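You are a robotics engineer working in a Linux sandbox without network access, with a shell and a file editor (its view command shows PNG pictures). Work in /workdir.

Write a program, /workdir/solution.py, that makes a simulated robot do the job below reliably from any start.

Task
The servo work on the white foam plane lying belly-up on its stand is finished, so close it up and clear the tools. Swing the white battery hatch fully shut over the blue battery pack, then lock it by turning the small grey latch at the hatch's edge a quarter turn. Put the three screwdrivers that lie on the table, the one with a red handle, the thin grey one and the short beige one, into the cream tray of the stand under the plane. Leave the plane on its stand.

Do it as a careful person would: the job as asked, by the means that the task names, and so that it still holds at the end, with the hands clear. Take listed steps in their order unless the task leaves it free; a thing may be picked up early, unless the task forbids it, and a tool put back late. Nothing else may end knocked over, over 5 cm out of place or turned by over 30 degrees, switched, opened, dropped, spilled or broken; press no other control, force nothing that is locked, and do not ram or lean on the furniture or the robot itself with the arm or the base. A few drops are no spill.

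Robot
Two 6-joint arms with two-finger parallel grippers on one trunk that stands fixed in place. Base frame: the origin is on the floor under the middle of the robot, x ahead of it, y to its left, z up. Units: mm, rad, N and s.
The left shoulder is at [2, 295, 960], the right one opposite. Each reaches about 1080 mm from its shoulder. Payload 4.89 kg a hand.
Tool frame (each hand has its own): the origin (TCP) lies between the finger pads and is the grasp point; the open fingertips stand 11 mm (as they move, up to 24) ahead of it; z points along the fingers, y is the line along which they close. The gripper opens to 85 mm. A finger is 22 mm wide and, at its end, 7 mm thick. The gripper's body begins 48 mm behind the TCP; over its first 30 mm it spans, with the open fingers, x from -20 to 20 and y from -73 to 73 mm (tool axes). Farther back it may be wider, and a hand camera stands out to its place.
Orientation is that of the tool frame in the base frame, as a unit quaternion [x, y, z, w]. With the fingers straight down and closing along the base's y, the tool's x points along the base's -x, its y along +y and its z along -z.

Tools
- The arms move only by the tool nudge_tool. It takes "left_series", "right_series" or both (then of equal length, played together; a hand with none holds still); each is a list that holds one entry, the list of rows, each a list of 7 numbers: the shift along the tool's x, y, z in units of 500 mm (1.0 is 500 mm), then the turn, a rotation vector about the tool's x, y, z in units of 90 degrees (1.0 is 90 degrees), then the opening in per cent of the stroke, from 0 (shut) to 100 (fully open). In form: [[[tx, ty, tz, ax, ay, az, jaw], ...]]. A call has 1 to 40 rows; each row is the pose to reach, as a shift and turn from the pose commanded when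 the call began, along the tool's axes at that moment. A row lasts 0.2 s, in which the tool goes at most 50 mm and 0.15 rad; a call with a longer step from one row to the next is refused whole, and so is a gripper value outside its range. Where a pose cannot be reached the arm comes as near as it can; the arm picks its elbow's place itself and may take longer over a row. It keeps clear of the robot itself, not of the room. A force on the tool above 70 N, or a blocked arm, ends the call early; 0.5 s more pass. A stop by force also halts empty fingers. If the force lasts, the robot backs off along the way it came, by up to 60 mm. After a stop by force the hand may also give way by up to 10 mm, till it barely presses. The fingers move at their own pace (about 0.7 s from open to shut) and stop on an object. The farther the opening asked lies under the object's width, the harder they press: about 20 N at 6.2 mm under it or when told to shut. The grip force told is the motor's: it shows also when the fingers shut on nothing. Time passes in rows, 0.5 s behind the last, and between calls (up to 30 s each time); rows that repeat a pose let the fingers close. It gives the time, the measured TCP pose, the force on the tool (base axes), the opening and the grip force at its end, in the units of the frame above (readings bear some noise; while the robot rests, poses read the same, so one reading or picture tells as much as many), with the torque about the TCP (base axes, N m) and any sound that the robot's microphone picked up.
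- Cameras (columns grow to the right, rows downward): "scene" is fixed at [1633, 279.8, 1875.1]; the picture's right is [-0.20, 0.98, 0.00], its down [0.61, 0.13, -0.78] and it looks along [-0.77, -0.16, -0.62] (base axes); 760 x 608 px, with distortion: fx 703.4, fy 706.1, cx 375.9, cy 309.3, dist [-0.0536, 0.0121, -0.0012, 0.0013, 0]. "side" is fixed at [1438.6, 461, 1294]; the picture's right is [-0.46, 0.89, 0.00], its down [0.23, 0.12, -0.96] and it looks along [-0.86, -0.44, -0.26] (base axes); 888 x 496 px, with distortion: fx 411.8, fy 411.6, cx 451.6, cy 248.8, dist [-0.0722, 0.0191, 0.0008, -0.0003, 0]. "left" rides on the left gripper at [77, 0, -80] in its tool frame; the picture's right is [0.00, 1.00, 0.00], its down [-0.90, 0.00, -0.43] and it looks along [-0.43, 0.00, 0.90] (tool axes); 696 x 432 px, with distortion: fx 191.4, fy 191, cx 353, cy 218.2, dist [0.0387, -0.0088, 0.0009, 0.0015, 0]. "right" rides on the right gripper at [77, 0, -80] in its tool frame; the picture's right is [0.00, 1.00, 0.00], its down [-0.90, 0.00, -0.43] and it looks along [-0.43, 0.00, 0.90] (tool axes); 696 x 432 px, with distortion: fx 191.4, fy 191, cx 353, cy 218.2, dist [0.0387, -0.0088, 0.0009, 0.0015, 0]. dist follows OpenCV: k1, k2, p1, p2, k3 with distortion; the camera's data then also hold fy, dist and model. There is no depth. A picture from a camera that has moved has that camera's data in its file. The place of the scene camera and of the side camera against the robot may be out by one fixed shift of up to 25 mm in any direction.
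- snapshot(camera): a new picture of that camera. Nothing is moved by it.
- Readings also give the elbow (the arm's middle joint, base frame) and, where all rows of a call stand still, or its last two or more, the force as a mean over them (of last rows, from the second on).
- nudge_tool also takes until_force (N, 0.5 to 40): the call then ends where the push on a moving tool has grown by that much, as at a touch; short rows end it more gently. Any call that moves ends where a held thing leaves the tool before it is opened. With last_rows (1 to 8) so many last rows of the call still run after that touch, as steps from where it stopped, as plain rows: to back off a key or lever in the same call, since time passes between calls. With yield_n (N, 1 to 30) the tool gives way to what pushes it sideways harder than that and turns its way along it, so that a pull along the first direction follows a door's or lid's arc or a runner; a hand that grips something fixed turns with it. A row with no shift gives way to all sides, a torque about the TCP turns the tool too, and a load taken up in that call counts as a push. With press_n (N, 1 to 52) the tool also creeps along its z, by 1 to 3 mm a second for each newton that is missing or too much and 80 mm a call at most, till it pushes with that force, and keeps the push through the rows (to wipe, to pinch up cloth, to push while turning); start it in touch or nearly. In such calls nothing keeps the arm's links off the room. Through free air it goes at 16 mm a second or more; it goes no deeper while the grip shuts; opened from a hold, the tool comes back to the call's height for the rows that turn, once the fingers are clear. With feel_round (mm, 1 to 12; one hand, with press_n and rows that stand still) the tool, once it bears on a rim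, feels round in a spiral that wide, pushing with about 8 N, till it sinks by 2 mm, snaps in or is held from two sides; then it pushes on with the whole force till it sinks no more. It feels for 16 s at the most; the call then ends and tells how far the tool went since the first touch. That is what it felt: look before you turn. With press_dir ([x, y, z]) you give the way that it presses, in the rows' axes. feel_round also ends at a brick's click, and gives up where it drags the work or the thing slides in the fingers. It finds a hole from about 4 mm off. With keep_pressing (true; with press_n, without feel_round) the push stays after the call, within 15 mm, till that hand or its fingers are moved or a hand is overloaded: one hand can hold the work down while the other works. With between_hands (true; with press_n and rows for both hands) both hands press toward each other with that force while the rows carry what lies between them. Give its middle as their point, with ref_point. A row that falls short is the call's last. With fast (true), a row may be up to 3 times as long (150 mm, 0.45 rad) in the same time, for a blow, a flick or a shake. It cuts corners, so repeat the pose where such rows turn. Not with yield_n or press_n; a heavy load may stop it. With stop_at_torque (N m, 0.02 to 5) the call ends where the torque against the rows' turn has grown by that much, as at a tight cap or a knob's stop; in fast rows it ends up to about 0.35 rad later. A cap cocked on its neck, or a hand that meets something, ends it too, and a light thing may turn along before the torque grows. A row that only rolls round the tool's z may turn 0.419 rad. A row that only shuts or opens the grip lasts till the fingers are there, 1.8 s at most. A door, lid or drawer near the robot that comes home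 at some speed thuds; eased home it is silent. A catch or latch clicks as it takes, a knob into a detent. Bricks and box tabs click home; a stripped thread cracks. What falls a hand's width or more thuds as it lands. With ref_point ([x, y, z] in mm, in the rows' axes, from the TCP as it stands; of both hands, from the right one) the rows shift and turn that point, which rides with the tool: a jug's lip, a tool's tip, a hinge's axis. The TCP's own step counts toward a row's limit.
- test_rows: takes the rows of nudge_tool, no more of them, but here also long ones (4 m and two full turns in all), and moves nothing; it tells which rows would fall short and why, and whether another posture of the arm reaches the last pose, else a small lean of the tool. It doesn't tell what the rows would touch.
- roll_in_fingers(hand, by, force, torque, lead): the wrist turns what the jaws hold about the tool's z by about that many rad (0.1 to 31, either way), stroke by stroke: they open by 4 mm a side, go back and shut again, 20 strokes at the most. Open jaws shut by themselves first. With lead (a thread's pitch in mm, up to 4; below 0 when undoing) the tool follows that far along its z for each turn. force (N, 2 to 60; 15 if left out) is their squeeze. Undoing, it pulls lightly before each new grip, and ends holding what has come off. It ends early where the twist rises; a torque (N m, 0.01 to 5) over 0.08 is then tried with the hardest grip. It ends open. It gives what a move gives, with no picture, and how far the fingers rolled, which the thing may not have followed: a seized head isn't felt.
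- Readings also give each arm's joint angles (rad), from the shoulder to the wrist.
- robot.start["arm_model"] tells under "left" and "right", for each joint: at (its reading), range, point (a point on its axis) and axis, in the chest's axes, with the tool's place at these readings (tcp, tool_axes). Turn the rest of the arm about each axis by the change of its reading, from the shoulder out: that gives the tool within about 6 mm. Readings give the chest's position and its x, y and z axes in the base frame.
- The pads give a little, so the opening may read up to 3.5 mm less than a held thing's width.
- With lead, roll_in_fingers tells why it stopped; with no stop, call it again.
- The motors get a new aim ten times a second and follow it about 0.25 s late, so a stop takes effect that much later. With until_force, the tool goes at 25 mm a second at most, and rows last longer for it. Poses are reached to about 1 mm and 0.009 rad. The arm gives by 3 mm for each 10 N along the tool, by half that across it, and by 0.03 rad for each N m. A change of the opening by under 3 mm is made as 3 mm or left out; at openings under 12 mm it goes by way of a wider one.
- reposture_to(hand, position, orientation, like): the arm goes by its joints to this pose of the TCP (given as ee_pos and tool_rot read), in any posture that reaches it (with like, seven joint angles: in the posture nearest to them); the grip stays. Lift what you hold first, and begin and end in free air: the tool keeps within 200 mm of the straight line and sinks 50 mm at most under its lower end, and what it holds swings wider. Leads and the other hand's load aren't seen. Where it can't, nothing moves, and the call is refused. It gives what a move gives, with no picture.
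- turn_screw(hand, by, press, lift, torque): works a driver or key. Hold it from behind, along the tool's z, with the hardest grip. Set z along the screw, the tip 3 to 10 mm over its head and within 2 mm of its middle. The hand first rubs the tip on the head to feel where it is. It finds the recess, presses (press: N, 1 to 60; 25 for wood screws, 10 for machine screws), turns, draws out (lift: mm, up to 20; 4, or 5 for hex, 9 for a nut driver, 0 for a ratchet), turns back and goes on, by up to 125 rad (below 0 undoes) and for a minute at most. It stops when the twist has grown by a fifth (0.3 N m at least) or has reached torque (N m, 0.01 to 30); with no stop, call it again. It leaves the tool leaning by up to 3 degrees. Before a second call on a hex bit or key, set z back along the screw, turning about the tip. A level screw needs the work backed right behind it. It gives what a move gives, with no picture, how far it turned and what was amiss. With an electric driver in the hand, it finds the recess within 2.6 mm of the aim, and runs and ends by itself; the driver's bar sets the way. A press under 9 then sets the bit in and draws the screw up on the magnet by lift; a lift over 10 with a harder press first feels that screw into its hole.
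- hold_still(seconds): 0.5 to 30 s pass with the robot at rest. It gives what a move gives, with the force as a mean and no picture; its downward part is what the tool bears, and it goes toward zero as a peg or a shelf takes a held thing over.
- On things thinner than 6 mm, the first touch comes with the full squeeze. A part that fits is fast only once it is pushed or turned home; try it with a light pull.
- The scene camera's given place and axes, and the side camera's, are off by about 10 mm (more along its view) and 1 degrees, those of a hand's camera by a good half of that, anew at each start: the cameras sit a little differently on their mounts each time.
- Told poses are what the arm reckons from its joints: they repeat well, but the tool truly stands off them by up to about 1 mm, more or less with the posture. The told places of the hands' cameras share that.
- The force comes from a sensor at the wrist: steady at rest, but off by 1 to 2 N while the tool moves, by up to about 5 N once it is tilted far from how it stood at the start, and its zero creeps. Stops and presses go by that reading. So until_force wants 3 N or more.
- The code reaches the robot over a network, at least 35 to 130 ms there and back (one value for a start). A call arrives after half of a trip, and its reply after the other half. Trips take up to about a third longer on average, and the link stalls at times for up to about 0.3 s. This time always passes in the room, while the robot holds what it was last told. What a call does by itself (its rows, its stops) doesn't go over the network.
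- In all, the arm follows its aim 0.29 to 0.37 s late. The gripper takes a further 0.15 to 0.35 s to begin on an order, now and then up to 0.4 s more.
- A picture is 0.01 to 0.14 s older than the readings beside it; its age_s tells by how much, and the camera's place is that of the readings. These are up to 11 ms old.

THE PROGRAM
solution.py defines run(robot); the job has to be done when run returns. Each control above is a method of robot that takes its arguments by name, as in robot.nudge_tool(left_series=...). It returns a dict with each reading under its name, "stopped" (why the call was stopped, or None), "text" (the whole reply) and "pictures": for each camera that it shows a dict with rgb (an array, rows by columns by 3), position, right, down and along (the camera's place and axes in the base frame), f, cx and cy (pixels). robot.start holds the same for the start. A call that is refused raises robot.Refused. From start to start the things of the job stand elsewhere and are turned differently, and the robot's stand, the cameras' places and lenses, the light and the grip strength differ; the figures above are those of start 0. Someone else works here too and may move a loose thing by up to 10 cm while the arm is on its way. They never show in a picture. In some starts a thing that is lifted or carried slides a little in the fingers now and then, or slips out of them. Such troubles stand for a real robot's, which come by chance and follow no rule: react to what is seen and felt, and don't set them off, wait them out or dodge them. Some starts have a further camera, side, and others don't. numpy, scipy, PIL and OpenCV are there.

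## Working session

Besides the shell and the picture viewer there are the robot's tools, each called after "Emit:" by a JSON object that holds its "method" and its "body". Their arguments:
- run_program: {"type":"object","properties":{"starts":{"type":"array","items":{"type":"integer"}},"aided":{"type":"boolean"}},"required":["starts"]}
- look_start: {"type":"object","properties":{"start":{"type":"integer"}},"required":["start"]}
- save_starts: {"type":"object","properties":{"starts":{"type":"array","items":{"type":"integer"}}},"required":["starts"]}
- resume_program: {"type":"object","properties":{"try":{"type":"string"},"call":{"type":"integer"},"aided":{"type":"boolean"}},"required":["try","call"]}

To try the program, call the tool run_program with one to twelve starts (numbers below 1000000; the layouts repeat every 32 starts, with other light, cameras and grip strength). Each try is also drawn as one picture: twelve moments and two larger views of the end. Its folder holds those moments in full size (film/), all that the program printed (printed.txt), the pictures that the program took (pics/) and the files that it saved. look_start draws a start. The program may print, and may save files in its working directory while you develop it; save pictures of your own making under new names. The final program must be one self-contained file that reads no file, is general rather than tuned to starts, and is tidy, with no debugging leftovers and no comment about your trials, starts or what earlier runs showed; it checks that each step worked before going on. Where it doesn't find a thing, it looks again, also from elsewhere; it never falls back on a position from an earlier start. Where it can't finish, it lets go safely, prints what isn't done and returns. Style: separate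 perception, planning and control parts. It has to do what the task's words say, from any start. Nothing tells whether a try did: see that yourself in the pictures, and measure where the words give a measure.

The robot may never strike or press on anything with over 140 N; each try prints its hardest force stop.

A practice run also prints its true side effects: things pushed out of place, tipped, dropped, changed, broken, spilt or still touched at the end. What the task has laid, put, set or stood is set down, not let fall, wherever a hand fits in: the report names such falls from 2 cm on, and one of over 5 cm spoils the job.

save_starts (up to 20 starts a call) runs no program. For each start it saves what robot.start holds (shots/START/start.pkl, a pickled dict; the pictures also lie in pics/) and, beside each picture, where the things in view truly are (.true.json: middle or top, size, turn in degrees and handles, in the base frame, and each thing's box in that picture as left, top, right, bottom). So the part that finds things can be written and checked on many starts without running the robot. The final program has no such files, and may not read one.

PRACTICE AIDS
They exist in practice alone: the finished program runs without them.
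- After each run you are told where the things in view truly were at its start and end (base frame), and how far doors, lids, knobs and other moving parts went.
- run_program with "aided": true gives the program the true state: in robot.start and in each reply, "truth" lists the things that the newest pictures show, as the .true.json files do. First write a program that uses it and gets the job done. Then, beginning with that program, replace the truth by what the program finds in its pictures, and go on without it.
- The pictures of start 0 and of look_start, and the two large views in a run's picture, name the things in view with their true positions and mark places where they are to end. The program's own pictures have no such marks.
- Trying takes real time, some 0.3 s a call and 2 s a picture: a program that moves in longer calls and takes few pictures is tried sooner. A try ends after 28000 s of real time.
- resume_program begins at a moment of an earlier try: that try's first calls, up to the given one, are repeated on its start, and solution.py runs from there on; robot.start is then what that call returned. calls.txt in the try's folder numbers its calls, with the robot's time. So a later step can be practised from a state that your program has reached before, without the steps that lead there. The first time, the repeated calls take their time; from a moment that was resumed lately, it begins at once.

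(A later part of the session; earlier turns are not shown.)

```bash
cd /workdir && cat src/k_kin.py src/l_plan.py
```

```text
# ======================================================================== planning: the arm and the room it has

class ArmModel:
    """An arm's kinematics and bulk, from the description that the robot gives at the start."""

    HAND = [((0, 0, -262), (0, 0, -105), 44), ((0, -40, -62), (0, 40, -62), 26),
            ((40, 0, -110), (78, 0, -86), 24), ((-45, 0, -120), (-45, 0, -100), 25)]

    def __init__(self, start, side):
        model = start["arm_model"][side]
        chest = pose(start["chest position"], np.array(start["chest axes"]).T)
        self.moving = [i for i, axis in enumerate(model["axis"]) if np.linalg.norm(axis) > 0.5]
        self.points = apply(chest, np.array(model["point"])[self.moving])
        self.axes = unit(np.array(model["axis"])[self.moving] @ chest[:3, :3].T)
        self.rest = np.array(model["at"])[self.moving]
        self.low, self.high = (np.array(model["range"])[self.moving] + [0.06, -0.06]).T
        self.low[2] = 0.3                                           # keep the elbow bent
        self.tool = chest @ pose(model["tcp"], np.array(model["tool_axes"]).T)
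        self.spin = np.array([np.cross(np.eye(3), axis) for axis in self.axes])
        shoulder, elbow, wrist, knee = self.points[1:5]
        upper_end = elbow + self.axes[1] * ((shoulder - elbow) @ self.axes[1])
        hub = apply(self.tool, (0, 0, -242))
        capsules = [(1, shoulder, upper_end, 50), (2, upper_end, elbow, 58), (2, elbow, wrist, 42),
                    (3, wrist + 22 * unit(wrist - knee), knee, 43), (4, knee + 20 * unit(knee - hub), hub, 43)]
        capsules += [(5, apply(self.tool, a), apply(self.tool, b), radius) for a, b, radius in self.HAND]
        self.carriers = [c[0] for c in capsules]
        self.ends = np.array([c[1:3] for c in capsules])
        self.radii = np.array([c[3] for c in capsules], float)

    def links(self, joints):
        """How each link has moved from where it was at the start."""
        angles = (joints - self.rest)[:, None, None]
        turns = np.eye(3) + np.sin(angles) * self.spin + (1 - np.cos(angles)) * self.spin @ self.spin
        steps = pose(self.points - np.einsum("nij,nj->ni", turns, self.points), turns)
        return np.array(list(itertools.accumulate(steps, np.matmul)))

    def solve(self, target, joints):
        """The joint angles next to the given ones that reach the target, or None."""
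        for _ in range(25):
            links = self.links(joints)
            tool = links[-1] @ self.tool
            twist = Rotation.from_matrix(target[:3, :3] @ tool[:3, :3].T).as_rotvec()
            error = np.r_[(target[:3, 3] - tool[:3, 3]) / 300, twist]
            if np.abs(error).max() < 1e-3:
                return joints if np.all((joints > self.low) & (joints < self.high)) else None
            axes = np.einsum("nij,nj->ni", links[:, :3, :3], self.axes)
            points = np.einsum("nij,nj->ni", links[:, :3, :3], self.points) + links[:, :3, 3]
            jacobian = np.hstack([np.cross(axes, tool[:3, 3] - points) / 300, axes]).T
            step = jacobian.T @ np.linalg.solve(jacobian @ jacobian.T + 1e-4 * np.eye(6), error)
            joints = joints + step * min(1.0, 0.4 / np.abs(step).max())
        return None

    def reach(self, target):
        """The joint angles, in the posture that the arm starts in, for a target with the fingers about down; or None."""
        joints = self.solve(pose(target[:3, 3], fingers_down(180)), self.rest)
        if joints is None:
            joints = self.rest
        roll = wrapped(np.degrees(joints[5]) + np.sign(self.axes[5] @ self.tool[:3, 2]) * (180 - heading(target)))
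        return self.solve(target, np.r_[joints[:5], np.radians(roll)])

    def gaps(self, joints, balls):
        """For each part of the arm, its distance from the nearest ball (rows of x, y, z and radius)."""
        ends = apply(self.links(joints)[self.carriers], self.ends)
        return capsule_gaps(ends[:, 0], ends[:, 1], balls).min(axis=1) - self.radii


def capsule_gaps(starts, ends, balls):
    """Distances from each line segment to each ball's surface."""
    along = (ends - starts)[:, None]
    offsets = balls[None, :, :3] - starts[:, None]
    share = np.clip((offsets * along).sum(axis=2) / (along * along).sum(axis=2), 0, 1)
    return np.linalg.norm(offsets - share[..., None] * along, axis=2) - balls[:, 3]


def balls_along(corners, radius, spacing=12.0):
    """Balls in a row along a line with these corners."""
    corners = np.asarray(corners, float)
    rows = [np.linspace(a, b, int(np.linalg.norm(b - a) / spacing) + 2) for a, b in zip(corners, corners[1:])]
    centres = np.vstack(rows)
    return np.column_stack([centres, np.full(len(centres), radius)])


def placed(frame, balls):
    return np.column_stack([apply(frame, balls[:, :3]), balls[:, 3]])


def plane_bulk(plane):
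    """Balls that fill the plane and its stand."""
    body = [balls_along([(-330, 0, -65), (-90, 0, -55)], 38, 25), balls_along([(-440, 0, -70), (-330, 0, -65)], 18),
            balls_along([(232, 0, 0), (228, 0, 65)], 28), balls_along([(290, 0, -70), (345, 0, -70)], 45, 25)]
    for side in (1, -1):
        body += [balls_along([(-80, side * 26, z), (270, side * 26, z)], 26, 20) for z in (-28, -62, -96)]
        body += [balls_along([(-60, side * 24, -125), (110, side * 24, -130)], 26, 20),
                 balls_along([(-20, side * 25, -4), (-22, side * 115, 72)], 3),
                 balls_along([(-22 + 22 * np.cos(a), side * 126, 72 + 22 * np.sin(a)) for a in np.arange(8) * 0.9], 11),
                 balls_along([(-462, side * 35, -78), (-449, side * 196, -78), (-382, side * 198, -78),
                              (-370, side * 186, -78), (-333, side * 30, -78)], 5, 10),
                 balls_along([(-410, side * 30, -78), (-410, side * 190, -78)], 5, 20)]
    stand = []
    for x in (-182, 218):
        cradle = [(156, -305), (136, -147), (180, -97), (177, -72), (146, -62), (-18, -127), (-99, -20), (-124, -42),
                  (-87, -152), (-104, -305)]
        stand += [balls_along([(x, y, z) for y, z in cradle], 13), balls_along([(x, -105, -325), (x, 162, -325)], 21)]
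    return np.vstack([placed(plane, np.vstack(body)), placed(levelled(plane) @ pose(rotation=turned("z", -2)), np.vstack(stand))])


def tray_bulk(tray):
    """Balls that stand for the tray's rim, the foot of its walls, and the two rods that it rests on."""
    corners = [(1, 1), (1, -1), (-1, -1), (-1, 1), (1, 1)]
    walls = [balls_along([(*(TRAY_HALF - 2) * corner, z) for corner in corners], 2, 8) for z in (-2, -32)]
    rods = [balls_along([(-260, y, -37), (125, y, -37)], 3, 5) for y in (99, -123)]
    return placed(tray, np.vstack(walls + rods))


def screwdriver_bulk(tool, lying):
    handle = balls_along([(tool.butt + tool.radius, 0, 0), (tool.neck - tool.radius, 0, 0)], tool.radius + 0.5, 4)
    return placed(lying, np.vstack([handle, balls_along([(tool.neck, 0, 0), (tool.tip, 0, 0)], 2, 4)]))


def finger_room(tcp, opening, balls):
    """Distance of the nearest ball from the fingers, which thicken toward the knuckles, and from what lies between them."""
    x, y, z = apply(np.linalg.inv(tcp), balls[:, :3]).T
    height = fingertip(opening) - z
    top = height + balls[:, 3]
    beyond = np.array([np.abs(x) - np.interp(top, (36, 42), (11, 19)),
                       np.abs(y) - opening / 2 - np.interp(top, (5, 7, 36, 48), (6.6, 12.5, 12.5, 33)), -height])
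    return (np.linalg.norm(np.maximum(beyond, 0), axis=0) + np.minimum(beyond.max(axis=0), 0) - balls[:, 3]).min()


# ======================================================================== planning: ways, grasps and places

WIDE_BERTH, LEAST_BERTH = 18.0, 2.0             # more room than the first is no gain; less than the second won't do
LANES = {BEIGE: -49.0, RED: -74.5, GREY: -24.5}  # side by side in the tray's long compartment, in the order of filling
YARD = np.array([-60.0, 280.0])                 # in the tray's frame: beside the plane, where the hand has room to turn
HOVER = 85.0                                    # the hand takes its last look from this far over a grasp
CARRY = 16.0                                    # a carried screwdriver passes this far over the tray's rim

Hold = namedtuple("Hold", "along width opening")    # where on the screwdriver, how thick it is there, opening on the way down
Transfer = namedtuple("Transfer", "lying hold grasp place")


def steps_between(start, end, stride, turn):
    """Poses from start (left out) to end, at most stride (mm) and turn (rad) apart."""
    shift = end[:3, 3] - start[:3, 3]
    twist = Rotation.from_matrix(start[:3, :3].T @ end[:3, :3]).as_rotvec()
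    count = int(max(np.linalg.norm(shift) / stride, np.linalg.norm(twist) / turn)) + 1
    shares = np.arange(1, count + 1)[:, None] / count
    return list(pose(start[:3, 3] + shares * shift, start[:3, :3] @ Rotation.from_rotvec(shares * twist).as_matrix()))


def at_height(frame, height):
    return pose((*frame[:2, 3], height), frame[:3, :3])


def room_along(arm, joints, waypoints, obstacles, needed=-np.inf):
    """The arm's least distance from the obstacles on a way; -inf if the way is out of reach or leaves less than needed."""
    least = np.inf
    for start, end in zip(waypoints, waypoints[1:]):
        for step in steps_between(start, end, 30, 0.3):
            joints = arm.solve(step, joints)
            least = -np.inf if joints is None else min(least, arm.gaps(joints, obstacles).min())
            if least <= needed:
                return -np.inf
    return least


def roomiest(arm, joints, start, ways, obstacles):
    """The first of the ways that leaves as wide a berth as its two ends allow, else the one with most room, or None."""
    ends = [arm.gaps(end, obstacles).min() - 1 for end in (joints, arm.reach(ways[0][-1])) if end is not None]
    berth, best, most = min(WIDE_BERTH, *ends), None, min(LEAST_BERTH, ends[0])
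    for way in ways:
        room = room_along(arm, joints, [start] + way, obstacles, most)
        if room > most:
            best, most = way, room + 1
            if room >= berth:
                break
    return best


def both_ways_round(start, end):
    """Two ways from start to end: with the tool swung about the vertical by the short way, and by the long way."""
    turn, middle = wrapped(heading(end) - heading(start)), (start[:3, 3] + end[:3, 3]) / 2
    return [[pose(middle, turned("z", swing / 2) @ start[:3, :3]), end] for swing in (turn, turn - np.copysign(360, turn))]


def ways_by_yard(start, goal, yard):
    """Ways that make their turn in the yard, all but a little that keeps the wrist off the end of its range."""
    ways = []
    for early, late in itertools.product((0, 25, -25), repeat=2):
        arrive, leave = pose(yard, turned("z", early) @ start[:3, :3]), pose(yard, turned("z", late) @ goal[:3, :3])
        ways += [[arrive, *way, goal] for way in both_ways_round(arrive, leave)]
    return ways


def plan_way(arm, joints, start, goal, obstacles, yard=None):
    """Waypoints through free air: straight on, else level and then down, else by way of the yard."""
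    heights = sorted([start[2, 3], goal[2, 3]], reverse=True)
    high_start, high_goal = at_height(start, heights[0]), at_height(goal, heights[0])
    ways = both_ways_round(start, goal) + [[high_start, *way, goal] for way in both_ways_round(high_start, high_goal)]
    for height in heights if yard is not None else ():
        ways += ways_by_yard(start, goal, (*yard, height))
    return roomiest(arm, joints, start, ways, obstacles)


def plan_carry(arm, joints, start, goal, obstacles, yard):
    """Waypoints for a held screwdriver: straight up to the goal's height, then level by way of the yard."""
    lifted = at_height(start, goal[2, 3])
    ways = [[lifted, *way] for way in ways_by_yard(lifted, goal, (*yard, goal[2, 3]))]
    return roomiest(arm, joints, start, ways, obstacles)


def holds_of(tool):
    """Ways to hold a screwdriver, each with the room (mm) that it has to gain to be worth taking."""
    width = 2 * tool.radius
    holds = {Hold(along, width, width + spare): cost + abs(along) / 3
             for along in (0, 9, -9) for spare, cost in ((16, 0), (9, 4))}
    holds[Hold(max(tool.tip - 35, tool.neck + 17), 3.5, 16)] = 14
    return holds


def grasp_of(tool, hold, side, pitch, roll):
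    """The TCP in a screwdriver's frame: fingers astride it, with their lowest corner just off the table."""
    rotation = fingers_down(side, pitch, roll)
    corner = 9 * abs(rotation[2, 0]) + (hold.width / 2 + 6) * abs(rotation[2, 1])
    depth = (tool.radius - 2 - corner) / -rotation[2, 2] - fingertip(hold.width)
    return pose((hold.along, 0, 0)) @ pose(rotation[:, 2] * depth, rotation)


def place_of(tool, hold, tray, roll):
    """The screwdriver's frame in its lane, with the part that is held at the end that the plane leaves free."""
    yaw, overhang = (-90, hold.along - tool.butt) if hold.along < tool.neck else (90, tool.tip - hold.along)
    y = min(TRAY_HALF[1] - 14 - overhang, 104)
    return tray @ pose((LANES[tool], y, TRAY_FLOOR + tool.radius), turned("yz", -roll, yaw)) @ pose((-hold.along, 0, 0))


def over_place(transfer, place):
    """The TCP over a place, at the height at which the screwdriver passes over the tray's rim."""
    return at_height(place @ transfer.grasp, (transfer.place @ transfer.grasp)[2, 3] + CARRY - TRAY_FLOOR)


def plan_transfer(arm, tool, lying, tray, obstacles, neighbours, shunned=()):
    """How to take the screwdriver and lay it in the tray with most room for the arm and the fingers; None if there is none.

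    Holds that have failed before are shunned: taken only if the others are much worse.
    """
    def room_at(target, rise):
        joints = arm.reach(target)
        if joints is None:
            return -np.inf
        return min(room_along(arm, joints, [target, target, pose((0, 0, rise)) @ target], obstacles), WIDE_BERTH)

    def passable(transfer):
        taken = lying @ transfer.grasp
        return (plan_way(arm, arm.reach(hub), hub, pose((0, 0, HOVER)) @ taken, obstacles, hub[:2, 3]) and
                plan_carry(arm, arm.reach(taken), taken, over_place(transfer, transfer.place), obstacles, hub[:2, 3]))

    hub = pose(apply(tray, (*YARD, HOVER)), fingers_down(180))
    if arm.reach(hub) is None:
        return None
    options = [(cost + 8 * shunned.count(hold) + 0.35 * abs(pitch) + 1.2 * abs(roll), hold, side, pitch, roll)
               for hold, cost in holds_of(tool).items()
               for side, pitch, roll in itertools.product((0, 180), range(-20, 31, 5), (0, -6, 6, -12, 12))]
    best, most, near_fingers = None, -np.inf, np.vstack([obstacles, *neighbours])
    for cost, hold, side, pitch, roll in sorted(options):
        if WIDE_BERTH - cost <= most:
            break
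        grasp = grasp_of(tool, hold, side, pitch, roll)
        picking = 4 * finger_room(lying @ grasp, hold.opening, near_fingers)
        if picking > max(LEAST_BERTH, most + cost):
            picking = min(picking, room_at(lying @ grasp, HOVER))
        for tilt in (0, 4, -4, 8):
            if picking > max(LEAST_BERTH, most + cost + 0.2 * abs(tilt)):
                transfer = Transfer(lying, hold, grasp, place_of(tool, hold, tray, tilt))
                room = min(picking, room_at(transfer.place @ grasp, CARRY - TRAY_FLOOR))
                if room > max(LEAST_BERTH, most + cost + 0.2 * abs(tilt)) and passable(transfer):
                    best, most = transfer, room - cost - 0.2 * abs(tilt)
                    PLAN[:] = [hold.along, hold.opening, side, pitch, roll, tilt, picking, room]
    return best
```

```bash
cd /workdir && cat src/p_hand.py src/q_plane.py src/r_tools.py
```

```text
# ======================================================================== control: one hand

class Trouble(Exception):
    """A step could not be done."""


class Hand:
    """One arm with its gripper and its camera."""

    def __init__(self, robot, side):
        self.robot, self.side = robot, side
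        self.arm = ArmModel(robot.start, side)
        self.reading = robot.start
        self.grip = STROKE
        self.mount, self.open_pictures = TOLD_MOUNT, []
        self.obstacles, self.yard = np.zeros((1, 4)), None

    def read(self, name):
        return np.asarray(self.reading[f"{self.side}_{name}"], float)

    def pose(self):
        return pose(self.read("ee_pos"), Rotation.from_quat(self.read("tool_rot")).as_matrix())

    def joints(self):
        return self.read("joint angles")[self.arm.moving]

    def opening(self):
        return float(self.read("opening"))

    def play(self, poses, **options):
        """Run these poses as rows; tells whether the call was stopped."""
        steps = np.linalg.inv(self.pose()) @ np.array(poses)
        twists = Rotation.from_matrix(steps[:, :3, :3]).as_rotvec()
        rows = np.column_stack([steps[:, :3, 3] / 500, twists / (np.pi / 2), np.full(len(steps), 100 * self.grip / STROKE)])
        try:
            self.reading = self.robot.nudge_tool(**{f"{self.side}_series": [rows.tolist()]}, **options)
        except self.robot.Refused as refusal:
            raise Trouble(f"the {self.side} arm refused a move ({refusal})") from refusal
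        return bool(self.reading["stopped"])

    def feel(self, targets, stride=3.0, turn=0.1, **options):
        """Move through the targets till a stop that the options ask for; tells whether one came."""
        poses = [self.pose()]
        for target in targets:
            poses += steps_between(poses[-1], target, stride, turn)
        poses = poses[1:] + [poses[-1]]
        for first in range(0, len(poses), 40):
            rows = poses[first:first + 40]
            if self.play(rows, **options):
                return True
            if np.linalg.norm(self.pose()[:3, 3] - rows[-1][:3, 3]) > 8:
                raise Trouble(f"the {self.side} arm fell short of its aim")
        return False

    def move(self, targets, stride=40.0, exact=False):
        """Move through the targets in free air."""
        if self.feel(targets, stride, 0.14):
            raise Trouble(f"the {self.side} arm was stopped on its way")
        if exact:
            self.settle(targets[-1])

    def settle(self, target):
        """Take out the little by which a move has missed its target."""
        if np.linalg.norm(self.pose()[:3, 3] - target[:3, 3]) > 0.4:
            self.play([target] * 2)

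    def way_to(self, goal):
        """A way to the goal that keeps the arm off what is known to be there, or None."""
        return plan_way(self.arm, self.joints(), self.pose(), goal, self.obstacles, self.yard)

    def travel(self, goal):
        way = self.way_to(goal)
        if way is None:
            raise Trouble(f"the {self.side} arm has no free way")
        self.move(way)

    def rise(self, height, stride=15.0):
        self.move([pose((0, 0, height)) @ self.pose()], stride)

        self.grip = opening
        self.play([self.pose()] * 5)
        return self.opening()

    def snapshot(self):
        picture = self.robot.snapshot(camera=self.side)["pictures"][self.side]
        if self.opening() > STROKE - 1:
            self.open_pictures.append(picture)
        return picture

    def look(self):
        return hand_view(self.snapshot(), self.mount, self.opening())

    def calibrate(self):
        """Find the camera's mount from the pictures taken with open fingers, and give those as views."""
        self.mount, fit = find_mount(self.open_pictures, STROKE)
        if fit < 0.2:
            raise Trouble(f"the {self.side} camera does not show the fingers")
        return [hand_view(picture, self.mount, STROKE) for picture in self.open_pictures]


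# ======================================================================== control: shutting and locking the hatch

LOOKOUTS = ((500, -170, 1320), (430, -330, 1340), (430, -20, 1330))     # high over the space in front of the robot


def over(plane, point, yaw):
    return plane @ pose(point, fingers_down(yaw))


def locate_plane(hand):
    """Find the plane from high up, then measure it from nearer. Gives its frame and the near views."""
    for lookout in LOOKOUTS:
        for shift, yaw in ((-30, 180), (0, 135), (20, 90)):
            hand.travel(pose(np.add(lookout, (shift, 0, 0)), fingers_down(yaw)))
            hand.snapshot()
        plane, fit = find_plane(hand.calibrate()[-3:])
        if fit > 0.25:
            break
    else:
        raise Trouble("the plane was not found")
    hand.obstacles = plane_bulk(plane)
    for point, yaw in (((0, 0, 135), 150), ((0, -10, 135), 220), ((20, -30, 135), 270)):
        hand.travel(over(plane, point, yaw))
        hand.snapshot()
    views = hand.calibrate()[-3:]
    return fit_plane(views, plane)[0], views


def inspect_belly(hand, plane):
    """Look at the hatch and the latch from close by. Gives the plane's frame, measured anew, and the views."""
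    hand.grip, views = STROKE, []
    for point, yaw in (((20, 0, 70), 180), ((65, 0, 65), 180), ((35, 10, 80), 270)):
        hand.travel(over(plane, point, yaw))
        views.append(hand.look())
    plane, fit = fit_plane(views, plane, 0.5)
    if fit < 0.2:
        raise Trouble("the plane was lost from sight")
    return plane, views


def swing_hatch(hand, plane, angle):
    """Push the hatch over with the shut fingers and press it home lightly. Gives the height at which it was felt."""
    def pushing(degrees):
        touch = apply(hatch_frame(np.eye(4), degrees), HINGE + (45, 62, 3))
        return over(plane, touch + (0, -11, fingertip(0)), 270)

    overhang = max(HINGE[1] - apply(hatch_frame(np.eye(4), angle), (0, 44, 10))[1], 0)
    behind = pushing(86) @ pose((10 + overhang, 0, 0))
    hand.grip = 0
    hand.move([plane @ at_height(np.linalg.inv(plane) @ behind, 130)])
    hand.move([behind], 20)
    hand.move([pushing(degrees) for degrees in range(86, 12, -5)])
    felt = hand.feel([pushing(12), pushing(-6)], 2, until_force=4)
    height = (np.linalg.inv(plane) @ hand.pose())[2, 3] - fingertip(0)
    hand.move([hand.pose() @ pose((0, 0, -50))])
    return height if felt else None


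def shut_hatch(hand, plane, views):
    """Swing the hatch shut. Gives the plane's frame and the close views that show it shut."""
    for _ in range(3):
        height = swing_hatch(hand, plane, hatch_angle(views, plane))
        plane, views = inspect_belly(hand, plane)
        NOTE("hatch", height, hatch_angle(views, plane), plane)
        if height is not None and abs(height) < 5 and hatch_angle(views, plane) < 3:
            return plane, views
    raise Trouble("the hatch would not shut")


def turn_latch(hand, plane, angle):
    """Pinch the latch by its fin and turn it by this angle, so that the tongue lies over the hatch."""
    def astride(degrees, height=4.5):
        return over(plane, (0, 0, height + fingertip(0)), 180 + degrees)

    hand.grip = 22
    hand.move([astride(angle, 45), astride(angle, 18)], exact=True)
    if not hand.feel([astride(angle)], 2, until_force=4) and 1.5 < hand.set_grip(0) < 8:
        hand.feel([astride(0.5)], 3, 0.06, stop_at_torque=0.2)
    NOTE("latch turn", np.linalg.inv(plane) @ hand.pose(), hand.reading)
    hand.set_grip(22)
    hand.move([hand.pose() @ pose((0, 0, -40))], 20)


def lock_latch(hand, plane, views):
    """Give the latch its quarter turn. Gives the plane's frame and the close views that show it locked."""
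    for _ in range(3):
        angle = latch_angle(views, plane)
        turn_latch(hand, plane, 90 if angle > 80 else angle)
        plane, views = inspect_belly(hand, plane)
        NOTE("latch", angle, latch_angle(views, plane), plane)
        if latch_angle(views, plane) < 5:
            return plane, views
    raise Trouble("the latch would not turn")


def withdraw(hand, plane):
    """Open the fingers a little, in case they hold the latch, and take the hand up and away from the plane."""
    if hand.grip == 0:
        hand.set_grip(22)
    hand.move([at_height(hand.pose(), plane[2, 3] + 135)])
    hand.travel(pose(LOOKOUTS[1], fingers_down(180)))


# ======================================================================== control: clearing the screwdrivers away
# Places to look from: a point and the hand's yaw, in the tray's frame.

SURVEY = (((-40, 300, 250), 90), ((-60, 330, 170), 180), ((-60, 300, 150), 135), ((-50, 250, 140), 90))
FARTHER = (((60, 420, 200), 180), ((60, 420, 200), 90), ((-60, 480, 200), 135), ((-120, 300, 120), 180))
INTO_TRAY = (((-50, 200, 110), 90), ((-30, 170, 70), 90))
WHOLE_TABLE = ((-350, 450), (-50, 700))


class Bench:
    """The left hand's work at the tray, with what it knows of the tray and the table."""

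    def __init__(self, hand, plane):
        self.hand, self.plane, self.views, self.neighbours = hand, plane, [], []
        under = levelled(plane) @ pose((26, 30, -310))
        self.set_tray(under @ pose((60, 0, 0)))
        for places in (SURVEY, FARTHER):
            self.look_from(places)
            self.views = hand.calibrate()
            tray, fit = find_tray(self.views, under, (126, 60, 20))
            NOTE("tray", tray, fit, hand.mount)
            if fit > 0.3:
                self.set_tray(tray)
                return
        raise Trouble("the tray was not found")

    def set_tray(self, tray):
        self.tray, self.table = tray, tray @ pose((0, 0, TABLE))
        self.hand.obstacles = np.vstack([plane_bulk(self.plane), tray_bulk(tray)])
        self.hand.yard = apply(tray, (*YARD, 0))[:2]

    def look_from(self, places):
        """Views from those of the places that the hand can get to."""
        self.hand.grip, views = STROKE, []
        for point, yaw in places:
            way = self.hand.way_to(self.tray @ pose(point, fingers_down(yaw)))
            if way is not None:
                self.hand.move(way)
                views.append(self.hand.look())
            else:
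                NOTE("no way to", point, yaw)
        return views

    def search(self, tool):
        """Where the screwdriver lies on the table: by the last views, else by new ones from more and more places."""
        lying = find_screwdriver(tool, self.views, self.table, WHOLE_TABLE)
        for places in (SURVEY[::-1], FARTHER):
            if lying is None:
                self.views = self.look_from(places)
                lying = find_screwdriver(tool, self.views, self.table, WHOLE_TABLE)
        others = {other: find_screwdriver(other, self.views, self.table, WHOLE_TABLE) for other in LANES if other != tool}
        self.neighbours = [screwdriver_bulk(other, frame) for other, frame in others.items() if frame is not None]
        return lying

    def in_tray(self, tool):
        """Look whether the screwdriver lies in the tray, and whether that is still where it was."""
        for place in INTO_TRAY:
            for view in self.look_from([place]):
                tray, fit = find_tray([view], self.tray, (108, 108, 0))
                NOTE("tray again", np.linalg.inv(self.tray) @ tray, fit)
                if fit > 0.5 and np.linalg.norm(tray[:3, 3] - self.tray[:3, 3]) > 5:
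                    self.set_tray(tray)
                if shows_in_tray(tool, view, self.tray):
                    return True
        return False

    def approach(self, tool, lying, shunned):
        """Get over the screwdriver, following it if it has been moved. Gives the plan for it, or None if it is gone."""
        hand = self.hand
        hand.grip = STROKE
        for _ in range(4):
            transfer = plan_transfer(hand.arm, tool, lying, self.tray, hand.obstacles, self.neighbours, shunned)
            NOTE("plan", tool, lying, PLAN)
            if transfer is None:
                raise Trouble("the arm has no room to take it")
            hand.travel(pose((0, 0, HOVER)) @ lying @ transfer.grasp)
            x, y, _ = apply(np.linalg.inv(self.table), lying[:3, 3])
            seen = find_screwdriver(tool, [hand.look()], self.table, ((x - 160, x + 160), (y - 160, y + 160)))
            NOTE("seen", tool, seen)
            if seen is None:
                return None
            if np.linalg.norm(apply(seen, (60, 0, 0)) - apply(lying, (60, 0, 0))) < 10 and seen[:3, 0] @ lying[:3, 0] > 0.98:
                return transfer._replace(lying=seen)
            lying = seen
        return None

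    def holds(self, transfer):
        return self.hand.grip == 0 and max(transfer.hold.width - 5, 1) < self.hand.opening() < transfer.hold.width + 5

    def reach_down(self, transfer):
        """Go down astride the screwdriver; tells whether the fingertips have come down to the table."""
        hand, aim = self.hand, transfer.lying @ transfer.grasp
        hand.set_grip(transfer.hold.opening)
        hand.move([aim @ pose((0, 0, -45))], 15, exact=True)
        felt = hand.feel([aim @ pose((0, 0, 12))], 2.5, until_force=4)
        depth = (np.linalg.inv(aim) @ hand.pose())[2, 3] - 3
        NOTE("touch", felt, np.linalg.inv(aim) @ hand.pose(), hand.reading)
        if not felt or depth < -5.5:
            return False
        self.set_tray(pose((0, 0, depth * aim[2, 2])) @ self.tray)
        hand.move([aim @ pose((0, 0, depth))])
        return True

    def carry(self, transfer, place):
        """Carry the screwdriver low, by way of the yard, to over the place; tells whether it is still held."""
        hand, goal = self.hand, over_place(transfer, place)
        way = plan_carry(hand.arm, hand.joints(), hand.pose(), goal, hand.obstacles, hand.yard)
        if way is None:
            raise Trouble("the arm has no free way with it")
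        for leg, stride in ((way[:1], 12), (way[1:-1], 30), (way[-1:], 20)):
            stopped = hand.feel(leg, stride, 0.14)
            NOTE("leg", hand.look(), np.linalg.inv(self.tray) @ hand.pose(), hand.reading)
            if not self.holds(transfer):
                return False
            if stopped:
                raise Trouble("the arm was stopped while carrying it")
        hand.settle(goal)
        return self.holds(transfer)

    def lower(self, transfer, place):
        """Lower the screwdriver till it meets something; tells whether that is what it is to lie on."""
        hand, aim = self.hand, place @ transfer.grasp
        felt = hand.feel([pose((0, 0, -10)) @ aim], 2, until_force=3.5)
        NOTE("laid", felt, np.linalg.inv(aim) @ hand.pose(), hand.pose()[2, 3] - aim[2, 3], hand.reading)
        return felt and hand.pose()[2, 3] - aim[2, 3] < 12

    def let_go(self):
        """Open the fingers just enough, draw them up and take the hand to the yard."""
        hand = self.hand
        if hand.grip == 0 and hand.opening() > 1:
            hand.set_grip(hand.opening() + 5)
        hand.rise(max(self.tray[2, 3] + CARRY + 8 + fingertip(0) - hand.pose()[2, 3], 10), 12)
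        here = hand.pose()
        leads = ([pose((*hand.yard, here[2, 3] + 25), turned("z", swing) @ here[:3, :3])] for swing in (0, 25, -25))
        hand.move(roomiest(hand.arm, hand.joints(), here, list(leads), hand.obstacles) or [here])

    def move_over(self, transfer):
        """Grip the screwdriver and lay it in the tray or, if it does not go in, back; tells whether it was gripped."""
        self.hand.set_grip(0)
        NOTE("grip", np.linalg.inv(transfer.lying @ transfer.grasp) @ self.hand.pose(), self.hand.reading)
        if not self.holds(transfer):
            return False
        for place in (transfer.place, transfer.lying):
            if not self.carry(transfer, place) or self.lower(transfer, place) or not self.holds(transfer):
                break
        return True

    def stow(self, tool):
        """Put the screwdriver into the tray, taking it anew if it has been moved or has slipped from the fingers."""
        shunned = []
        for _ in range(8):
            lying = self.search(tool)
            if lying is None:
                if self.in_tray(tool):
                    return
                raise Trouble("it was not found")
            transfer = self.approach(tool, lying, shunned)
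            if transfer is not None:
                down = self.reach_down(transfer)
                gripped = down and self.move_over(transfer)
                self.let_go()
                if gripped and self.in_tray(tool):
                    return
                if not down:
                    shunned.append(transfer.hold)
            self.views = []
        raise Trouble("it could not be held")

    def back_out(self):
        """After trouble: set down what the fingers hold, where they are, and take the hand up."""
        hand = self.hand
        if hand.grip == 0 and hand.opening() > 1:
            hand.feel([at_height(hand.pose(), self.table[2, 3])], 2, until_force=3.5)
        self.let_go()


# ======================================================================== the job

def attempt(undone, what, step, *arguments):
    """Run a step and give its result; if it fails, note what is not done and give None."""
    try:
        return step(*arguments)
    except Trouble as trouble:
        undone.append(f"{what}: {trouble}")
        return None


def close_up(hand, undone):
    """Shut and lock the hatch. Gives the plane's frame, or None if the plane was not found."""
    located = attempt(undone, "shutting and locking the hatch", locate_plane, hand)
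    if located is None:
        return None
    shut = attempt(undone, "shutting and locking the hatch", shut_hatch, hand, *located)
    locked = shut and attempt(undone, "locking the hatch", lock_latch, hand, *shut)
    plane, _ = locked or shut or located
    attempt(undone, "taking the right hand away", withdraw, hand, plane)
    return plane


def clear_tools(hand, plane, undone):
    bench = attempt(undone, "putting the screwdrivers into the tray", Bench, hand, plane)
    if bench is None:
        return
    for tool in LANES:
        count = len(undone)
        attempt(undone, f"putting the {tool.name} into the tray", bench.stow, tool)
        if len(undone) > count:
            attempt(undone, "letting go", bench.back_out)
    attempt(undone, "taking the left hand away", bench.look_from, SURVEY[:1])


def run(robot):
    undone = []
    plane = close_up(Hand(robot, "right"), undone)
    if plane is None:
        undone.append("putting the screwdrivers into the tray: the stand was not found")
    else:
        clear_tools(Hand(robot, "left"), plane, undone)
    for line in undone:
        print("Not done:", line)
    if not undone:
        print("The hatch is shut and locked, and the three screwdrivers lie in the tray.")
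```

```bash
cd /workdir && cat src/a_geom.py src/b_view.py src/c_calib.py
```

```text
import itertools
from collections import namedtuple

import cv2
import numpy as np
from scipy.optimize import least_squares
from scipy.spatial.transform import Rotation


# ======================================================================== geometry

def unit(v):
    v = np.asarray(v, float)
    return v / np.linalg.norm(v, axis=-1, keepdims=True)


def pose(position=(0, 0, 0), rotation=None):
    """A 4 x 4 pose; a stack of positions and rotations gives a stack of poses."""
    position = np.asarray(position, float)
    out = np.zeros(position.shape[:-1] + (4, 4))
    out[..., :3, :3] = np.eye(3) if rotation is None else rotation
    out[..., :3, 3] = position
    out[..., 3, 3] = 1
    return out


def turned(axes, *degrees):
    """The rotation by these angles about the named axes, each carried along by those before it."""
    return Rotation.from_euler(axes.upper(), degrees, degrees=True).as_matrix().reshape(3, 3)


def displaced(steps):
    """Poses from rows of a shift (mm) and a rotation vector (degrees)."""
    steps = np.asarray(steps, float)
    return pose(steps[..., :3], Rotation.from_rotvec(np.radians(steps[..., 3:])).as_matrix())


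def apply(poses, points):
    """The points, given in the frame of each pose, in the frame that the poses are given in."""
    points = np.asarray(points, float)
    shift = poses[..., :3, 3] if points.ndim == 1 else poses[..., None, :3, 3]
    return points @ np.swapaxes(poses[..., :3, :3], -1, -2) + shift


def heading(frame):
    """Direction of a frame's x axis on the floor plan, in degrees."""
    return np.degrees(np.arctan2(frame[1, 0], frame[0, 0]))


def levelled(frame):
    return pose(frame[:3, 3], turned("z", heading(frame)))


def wrapped(degrees):
    return (degrees + 180) % 360 - 180


def fingers_down(yaw, pitch=0.0, roll=0.0):
    """Tool rotation with the fingers down and its x along yaw, then tipped about its y and its x."""
    return turned("zx", yaw, 180) @ turned("yx", pitch, roll)


# ======================================================================== perception: pictures

class View:
    """A picture with the place that it was taken from."""

    def __init__(self, picture):
        self.rgb = np.asarray(picture["rgb"], np.float32)
        self.focal = np.array([picture["f"], picture.get("fy", picture["f"])])
        self.centre = np.array([picture["cx"], picture["cy"]])
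        self.dist = np.asarray(picture.get("dist", np.zeros(5)), float)
        axes = Rotation.from_matrix(np.column_stack([picture[k] for k in ("right", "down", "along")]))
        self.told = pose(picture["position"], axes.as_matrix())
        self.pose = self.told
        grey = self.rgb.mean(axis=2)
        red, green, blue = np.moveaxis(np.log(self.rgb + 12), 2, 0)
        self.channels = {"light": grey / max(np.percentile(grey, 90), 1.0), "warmth": red - blue,
                         "pinkness": red + blue - 2 * green}
        self.clear = np.ones(grey.shape, np.float32)
        self._smoothed = {}

    def pixels(self, local):
        """Pixel places of points in the camera's frame; those out of its field land off the picture."""
        depth = np.maximum(local[..., 2], 1e-3)
        x, y = np.clip(local[..., 0] / depth, -2.2, 2.2), np.clip(local[..., 1] / depth, -1.5, 1.5)
        k1, k2, p1, p2, k3 = self.dist
        r2 = x * x + y * y
        gain = 1 + r2 * (k1 + r2 * (k2 + r2 * k3))
        u = self.focal[0] * (x * gain + 2 * p1 * x * y + p2 * (r2 + 2 * x * x)) + self.centre[0]
        v = self.focal[1] * (y * gain + 2 * p2 * x * y + p1 * (r2 + 2 * y * y)) + self.centre[1]
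        return np.where(r2 < 4.6, u, -9).astype(np.float32), v.astype(np.float32)

    def project(self, frames, points):
        return self.pixels(apply(np.linalg.inv(self.pose) @ frames, points))

    def rays(self, pixels):
        """Directions, in the camera's frame and with z = 1, of the rays through these pixels."""
        matrix = np.array([[self.focal[0], 0, self.centre[0]], [0, self.focal[1], self.centre[1]], [0, 0, 1]])
        flat = cv2.undistortPoints(np.asarray(pixels, float).reshape(-1, 1, 2), matrix, self.dist)[:, 0]
        return np.column_stack([flat, np.ones(len(flat))])

    def sample(self, channel, sigma, frames, points):
        """A smoothed channel at these points of each frame; NaN off the picture and behind the robot's fingers."""
        if (channel, sigma) not in self._smoothed:
            smooth = cv2.GaussianBlur(self.channels[channel], (0, 0), sigma)
            self._smoothed[channel, sigma] = np.where(self.clear > 0, smooth, np.nan).astype(np.float32)
        return cv2.remap(self._smoothed[channel, sigma], *self.project(frames, points), cv2.INTER_LINEAR,
                         borderMode=cv2.BORDER_CONSTANT, borderValue=np.nan)


class Outline:
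    """Edges of a thing in its own frame: points, each with the direction in which a picture's channel rises."""

    def __init__(self, channel="light"):
        self.channel, self.points, self.rising = channel, np.zeros((0, 3)), np.zeros((0, 3))

    def add(self, points, rising):
        self.points = np.vstack([self.points, points])
        self.rising = np.vstack([self.rising, np.broadcast_to(unit(rising), np.shape(points))])
        return self

    def edge(self, start, end, rising, count):
        return self.add(np.linspace(start, end, count), rising)

    def line(self, start, end, across, count, sign=1):
        """A dark line (or a light one, with sign -1); across reaches from its middle to one side."""
        across = np.asarray(across, float)
        for side in (across, -across):
            self.edge(start + side, end + side, sign * side, count)
        return self

    def ring(self, centre, first, second, count, sign=1):
        """An ellipse with these half axes, dark inside (or light, with sign -1)."""
        angles = np.arange(count)[:, None] * 2 * np.pi / count
        spokes = np.cos(angles) * first + np.sin(angles) * second
        return self.add(centre + spokes, sign * spokes)

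    def contrasts(self, view, frames, reach, sigma):
        """For each frame and point, by how much the channel rises; NaN where it is not in view."""
        both = np.vstack([self.points + reach * self.rising, self.points - reach * self.rising])
        values = view.sample(self.channel, sigma, frames, both)
        return values[:, :len(self.points)] - values[:, len(self.points):]

    def score(self, views, frames, reach, sigma, full=0.25):
        """How well the edges show in the views with the thing at each of the frames, from -1 to 1."""
        return np.mean([np.nan_to_num(np.tanh(self.contrasts(view, frames, reach, sigma) / full)).mean(axis=1)
                        for view in views], axis=0)

    def best(self, views, frames, reach, sigma, count):
        """So many of the frames as score best."""
        return frames[np.argsort(-in_batches(lambda batch: self.score(views, batch, reach, sigma), frames))[:count]]


def in_batches(function, frames):
    return np.concatenate([function(frames[i:i + 4000]) for i in range(0, len(frames), 4000)])


def climb(score, frame, spread, rounds=12, tries=120):
    """The frame near the given one that scores best; spread is the search's width in mm and degrees."""
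    random = np.random.default_rng(0)
    mean, shape = np.zeros(6), np.diag(np.asarray(spread, float))
    for _ in range(rounds):
        steps = mean + random.normal(size=(tries, len(shape))) @ shape
        steps[0] = mean
        best = steps[np.argsort(-score(frame @ displaced(steps)))[:tries // 8]]
        shape = np.linalg.qr(np.vstack([0.75 * (best - mean) / np.sqrt(len(best)), 0.55 * shape]), mode="r")
        mean = best.mean(axis=0)
    frame = frame @ displaced(mean)
    return frame, float(score(frame[None])[0])


# ======================================================================== perception: the hand camera's mount

TOLD_MOUNT = pose((77, 0, -80.4), turned("yz", -25.47, 90))     # the camera in the tool frame, as told
PAD_TIP = 11.0                                                  # open fingertips, ahead of the TCP
STROKE = 85.0                                                   # between the open fingers


def fingertip(opening):
    """How far the fingertips stand ahead of the TCP at this opening."""
    return np.interp(opening, (0, 15, 30, 45, 60, 72, 85), (24.2, 24.0, 23.0, 21.6, 19.3, 16.0, PAD_TIP))


def pad_outline(opening):
    """The silhouette of both open finger pads as the hand's camera sees it, in the tool frame."""
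    outline, half = Outline(), opening / 2
    for side in (1, -1):
        inner, outer = side * half, side * (half + 6.6)
        outline.edge((-11, inner, PAD_TIP - 32), (-11, inner, PAD_TIP - 5), (-1, -side, 0), 14)
        outline.edge((-6, inner, PAD_TIP), (6, inner, PAD_TIP), (0, -side / 2, 1), 8)
        outline.edge((11, outer, PAD_TIP - 9), (11, outer, PAD_TIP - 5), (1, side, 0), 4)
        outline.edge((9.7, inner + side, PAD_TIP - 1.2), (9.7, outer - side, PAD_TIP - 1.2), (1, 0, 1), 6)
    return outline


def matched_rays(views):
    """Rays to the same spots of the room in pairs of views: (first view, second view, rays, rays)."""
    sift, found = cv2.SIFT_create(contrastThreshold=0.02, enable_precise_upscale=True), []
    for view in views:
        points, looks = sift.detectAndCompute(np.uint8(255 * (view.rgb.mean(axis=2) / 255) ** 0.7), None)
        if looks is not None and len(looks) > 20:
            found.append((view, np.array([p.pt for p in points]), np.sqrt(looks / looks.sum(axis=1, keepdims=True))))
    pairs = []
    for (one, at_one, looks_one), (two, at_two, looks_two) in itertools.combinations(found, 2):
        likeness = looks_one @ looks_two.T
        partner, gaps = likeness.argmax(axis=1), 1 - np.sort(likeness, axis=1)[:, -2:]
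        keep = (likeness.argmax(axis=0)[partner] == np.arange(len(partner))) & (gaps[:, 1] < 0.64 * gaps[:, 0])
        keep &= np.linalg.norm(at_one - at_two[partner], axis=1) > 3
        if keep.sum() > 8 and np.linalg.norm(one.told[:3, 3] - two.told[:3, 3]) > 25:
            pairs.append((one, two, one.rays(at_one[keep]), two.rays(at_two[partner[keep]])))
    return pairs


def ray_misses(pairs, correction):
    """By how many pixels matched rays miss each other if the camera sits off its told place by correction."""
    misses = []
    for one, two, rays_one, rays_two in pairs:
        step = np.linalg.inv(two.told @ correction) @ one.told @ correction
        essential = np.cross(step[:3, 3], step[:3, :3], axisb=0).T
        lines_two, lines_one = rays_one @ essential.T, rays_two @ essential
        size = np.sqrt((lines_two[:, :2] ** 2 + lines_one[:, :2] ** 2).sum(axis=1))
        misses.append(one.focal[0] * (rays_two * lines_two).sum(axis=1) / size)
    return np.concatenate(misses)


def find_mount(pictures, opening):
    """Where a hand's camera truly sits in the tool frame, from pictures taken with open fingers from several places.

    The pads, which stand still in the pictures, give its place; the room, which moves, gives its axes.
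    """
    views = [View(picture) for picture in pictures]
    still = View(pictures[0])
    still.channels["light"], still.pose = np.mean([view.channels["light"] for view in views], axis=0), np.eye(4)
    pads, pairs = pad_outline(opening), matched_rays(views)

    def fit_place(tool, spread):
        return climb(lambda frames: pads.score([still], frames, 0.5, 0.7, 0.5), tool, [spread] * 3 + [0] * 3)

    def about_tips(angles):
        return pose((0, 0, PAD_TIP)) @ displaced([0, 0, 0, *angles]) @ pose((0, 0, -PAD_TIP))

    shifts = np.array(list(itertools.product(range(-24, 25, 2), range(-24, 25, 2), range(-34, 35, 2))), float)
    tool, score = fit_place(pads.best([still], np.linalg.inv(TOLD_MOUNT) @ pose(shifts), 2, 1.5, 1)[0], 1.5)
    for softness in (2.0, 0.5) if pairs else ():
        def misses(angles):
            return np.r_[ray_misses(pairs, np.linalg.inv(tool @ about_tips(angles) @ TOLD_MOUNT)), angles]
        tool = tool @ about_tips(least_squares(misses, np.zeros(3), loss="cauchy", f_scale=softness).x)
        tool, score = fit_place(tool, 0.5)
    return np.linalg.inv(tool), score


def hand_view(picture, mount, opening):
    """A hand camera's picture, put at its true place and with the fingers masked out."""
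    view = View(picture)
    view.pose = view.told @ np.linalg.inv(TOLD_MOUNT) @ mount
    height, width = view.clear.shape
    grid = np.stack(np.meshgrid(np.arange(1.5, width, 4), np.arange(1.5, height, 4)), axis=-1)
    rays, hidden = view.rays(grid) @ mount[:3, :3].T, False
    for x in (-12, 0, 12):
        _, y, z = (mount[:3, 3] + rays * (x - mount[0, 3]) / np.minimum(rays[:, :1], -1e-3)).T
        beside, knuckle = np.abs(y) - opening / 2, np.maximum(fingertip(opening) - 25 - z, 0)
        hidden |= (z < fingertip(opening) + 2.5) & (beside < 10 + 1.5 * knuckle) & ((beside > -2.5 - knuckle / 3) | (z < -44))
    view.clear = cv2.resize(np.float32(~hidden).reshape(grid.shape[:2]), (width, height), interpolation=cv2.INTER_NEAREST)
    return view
```

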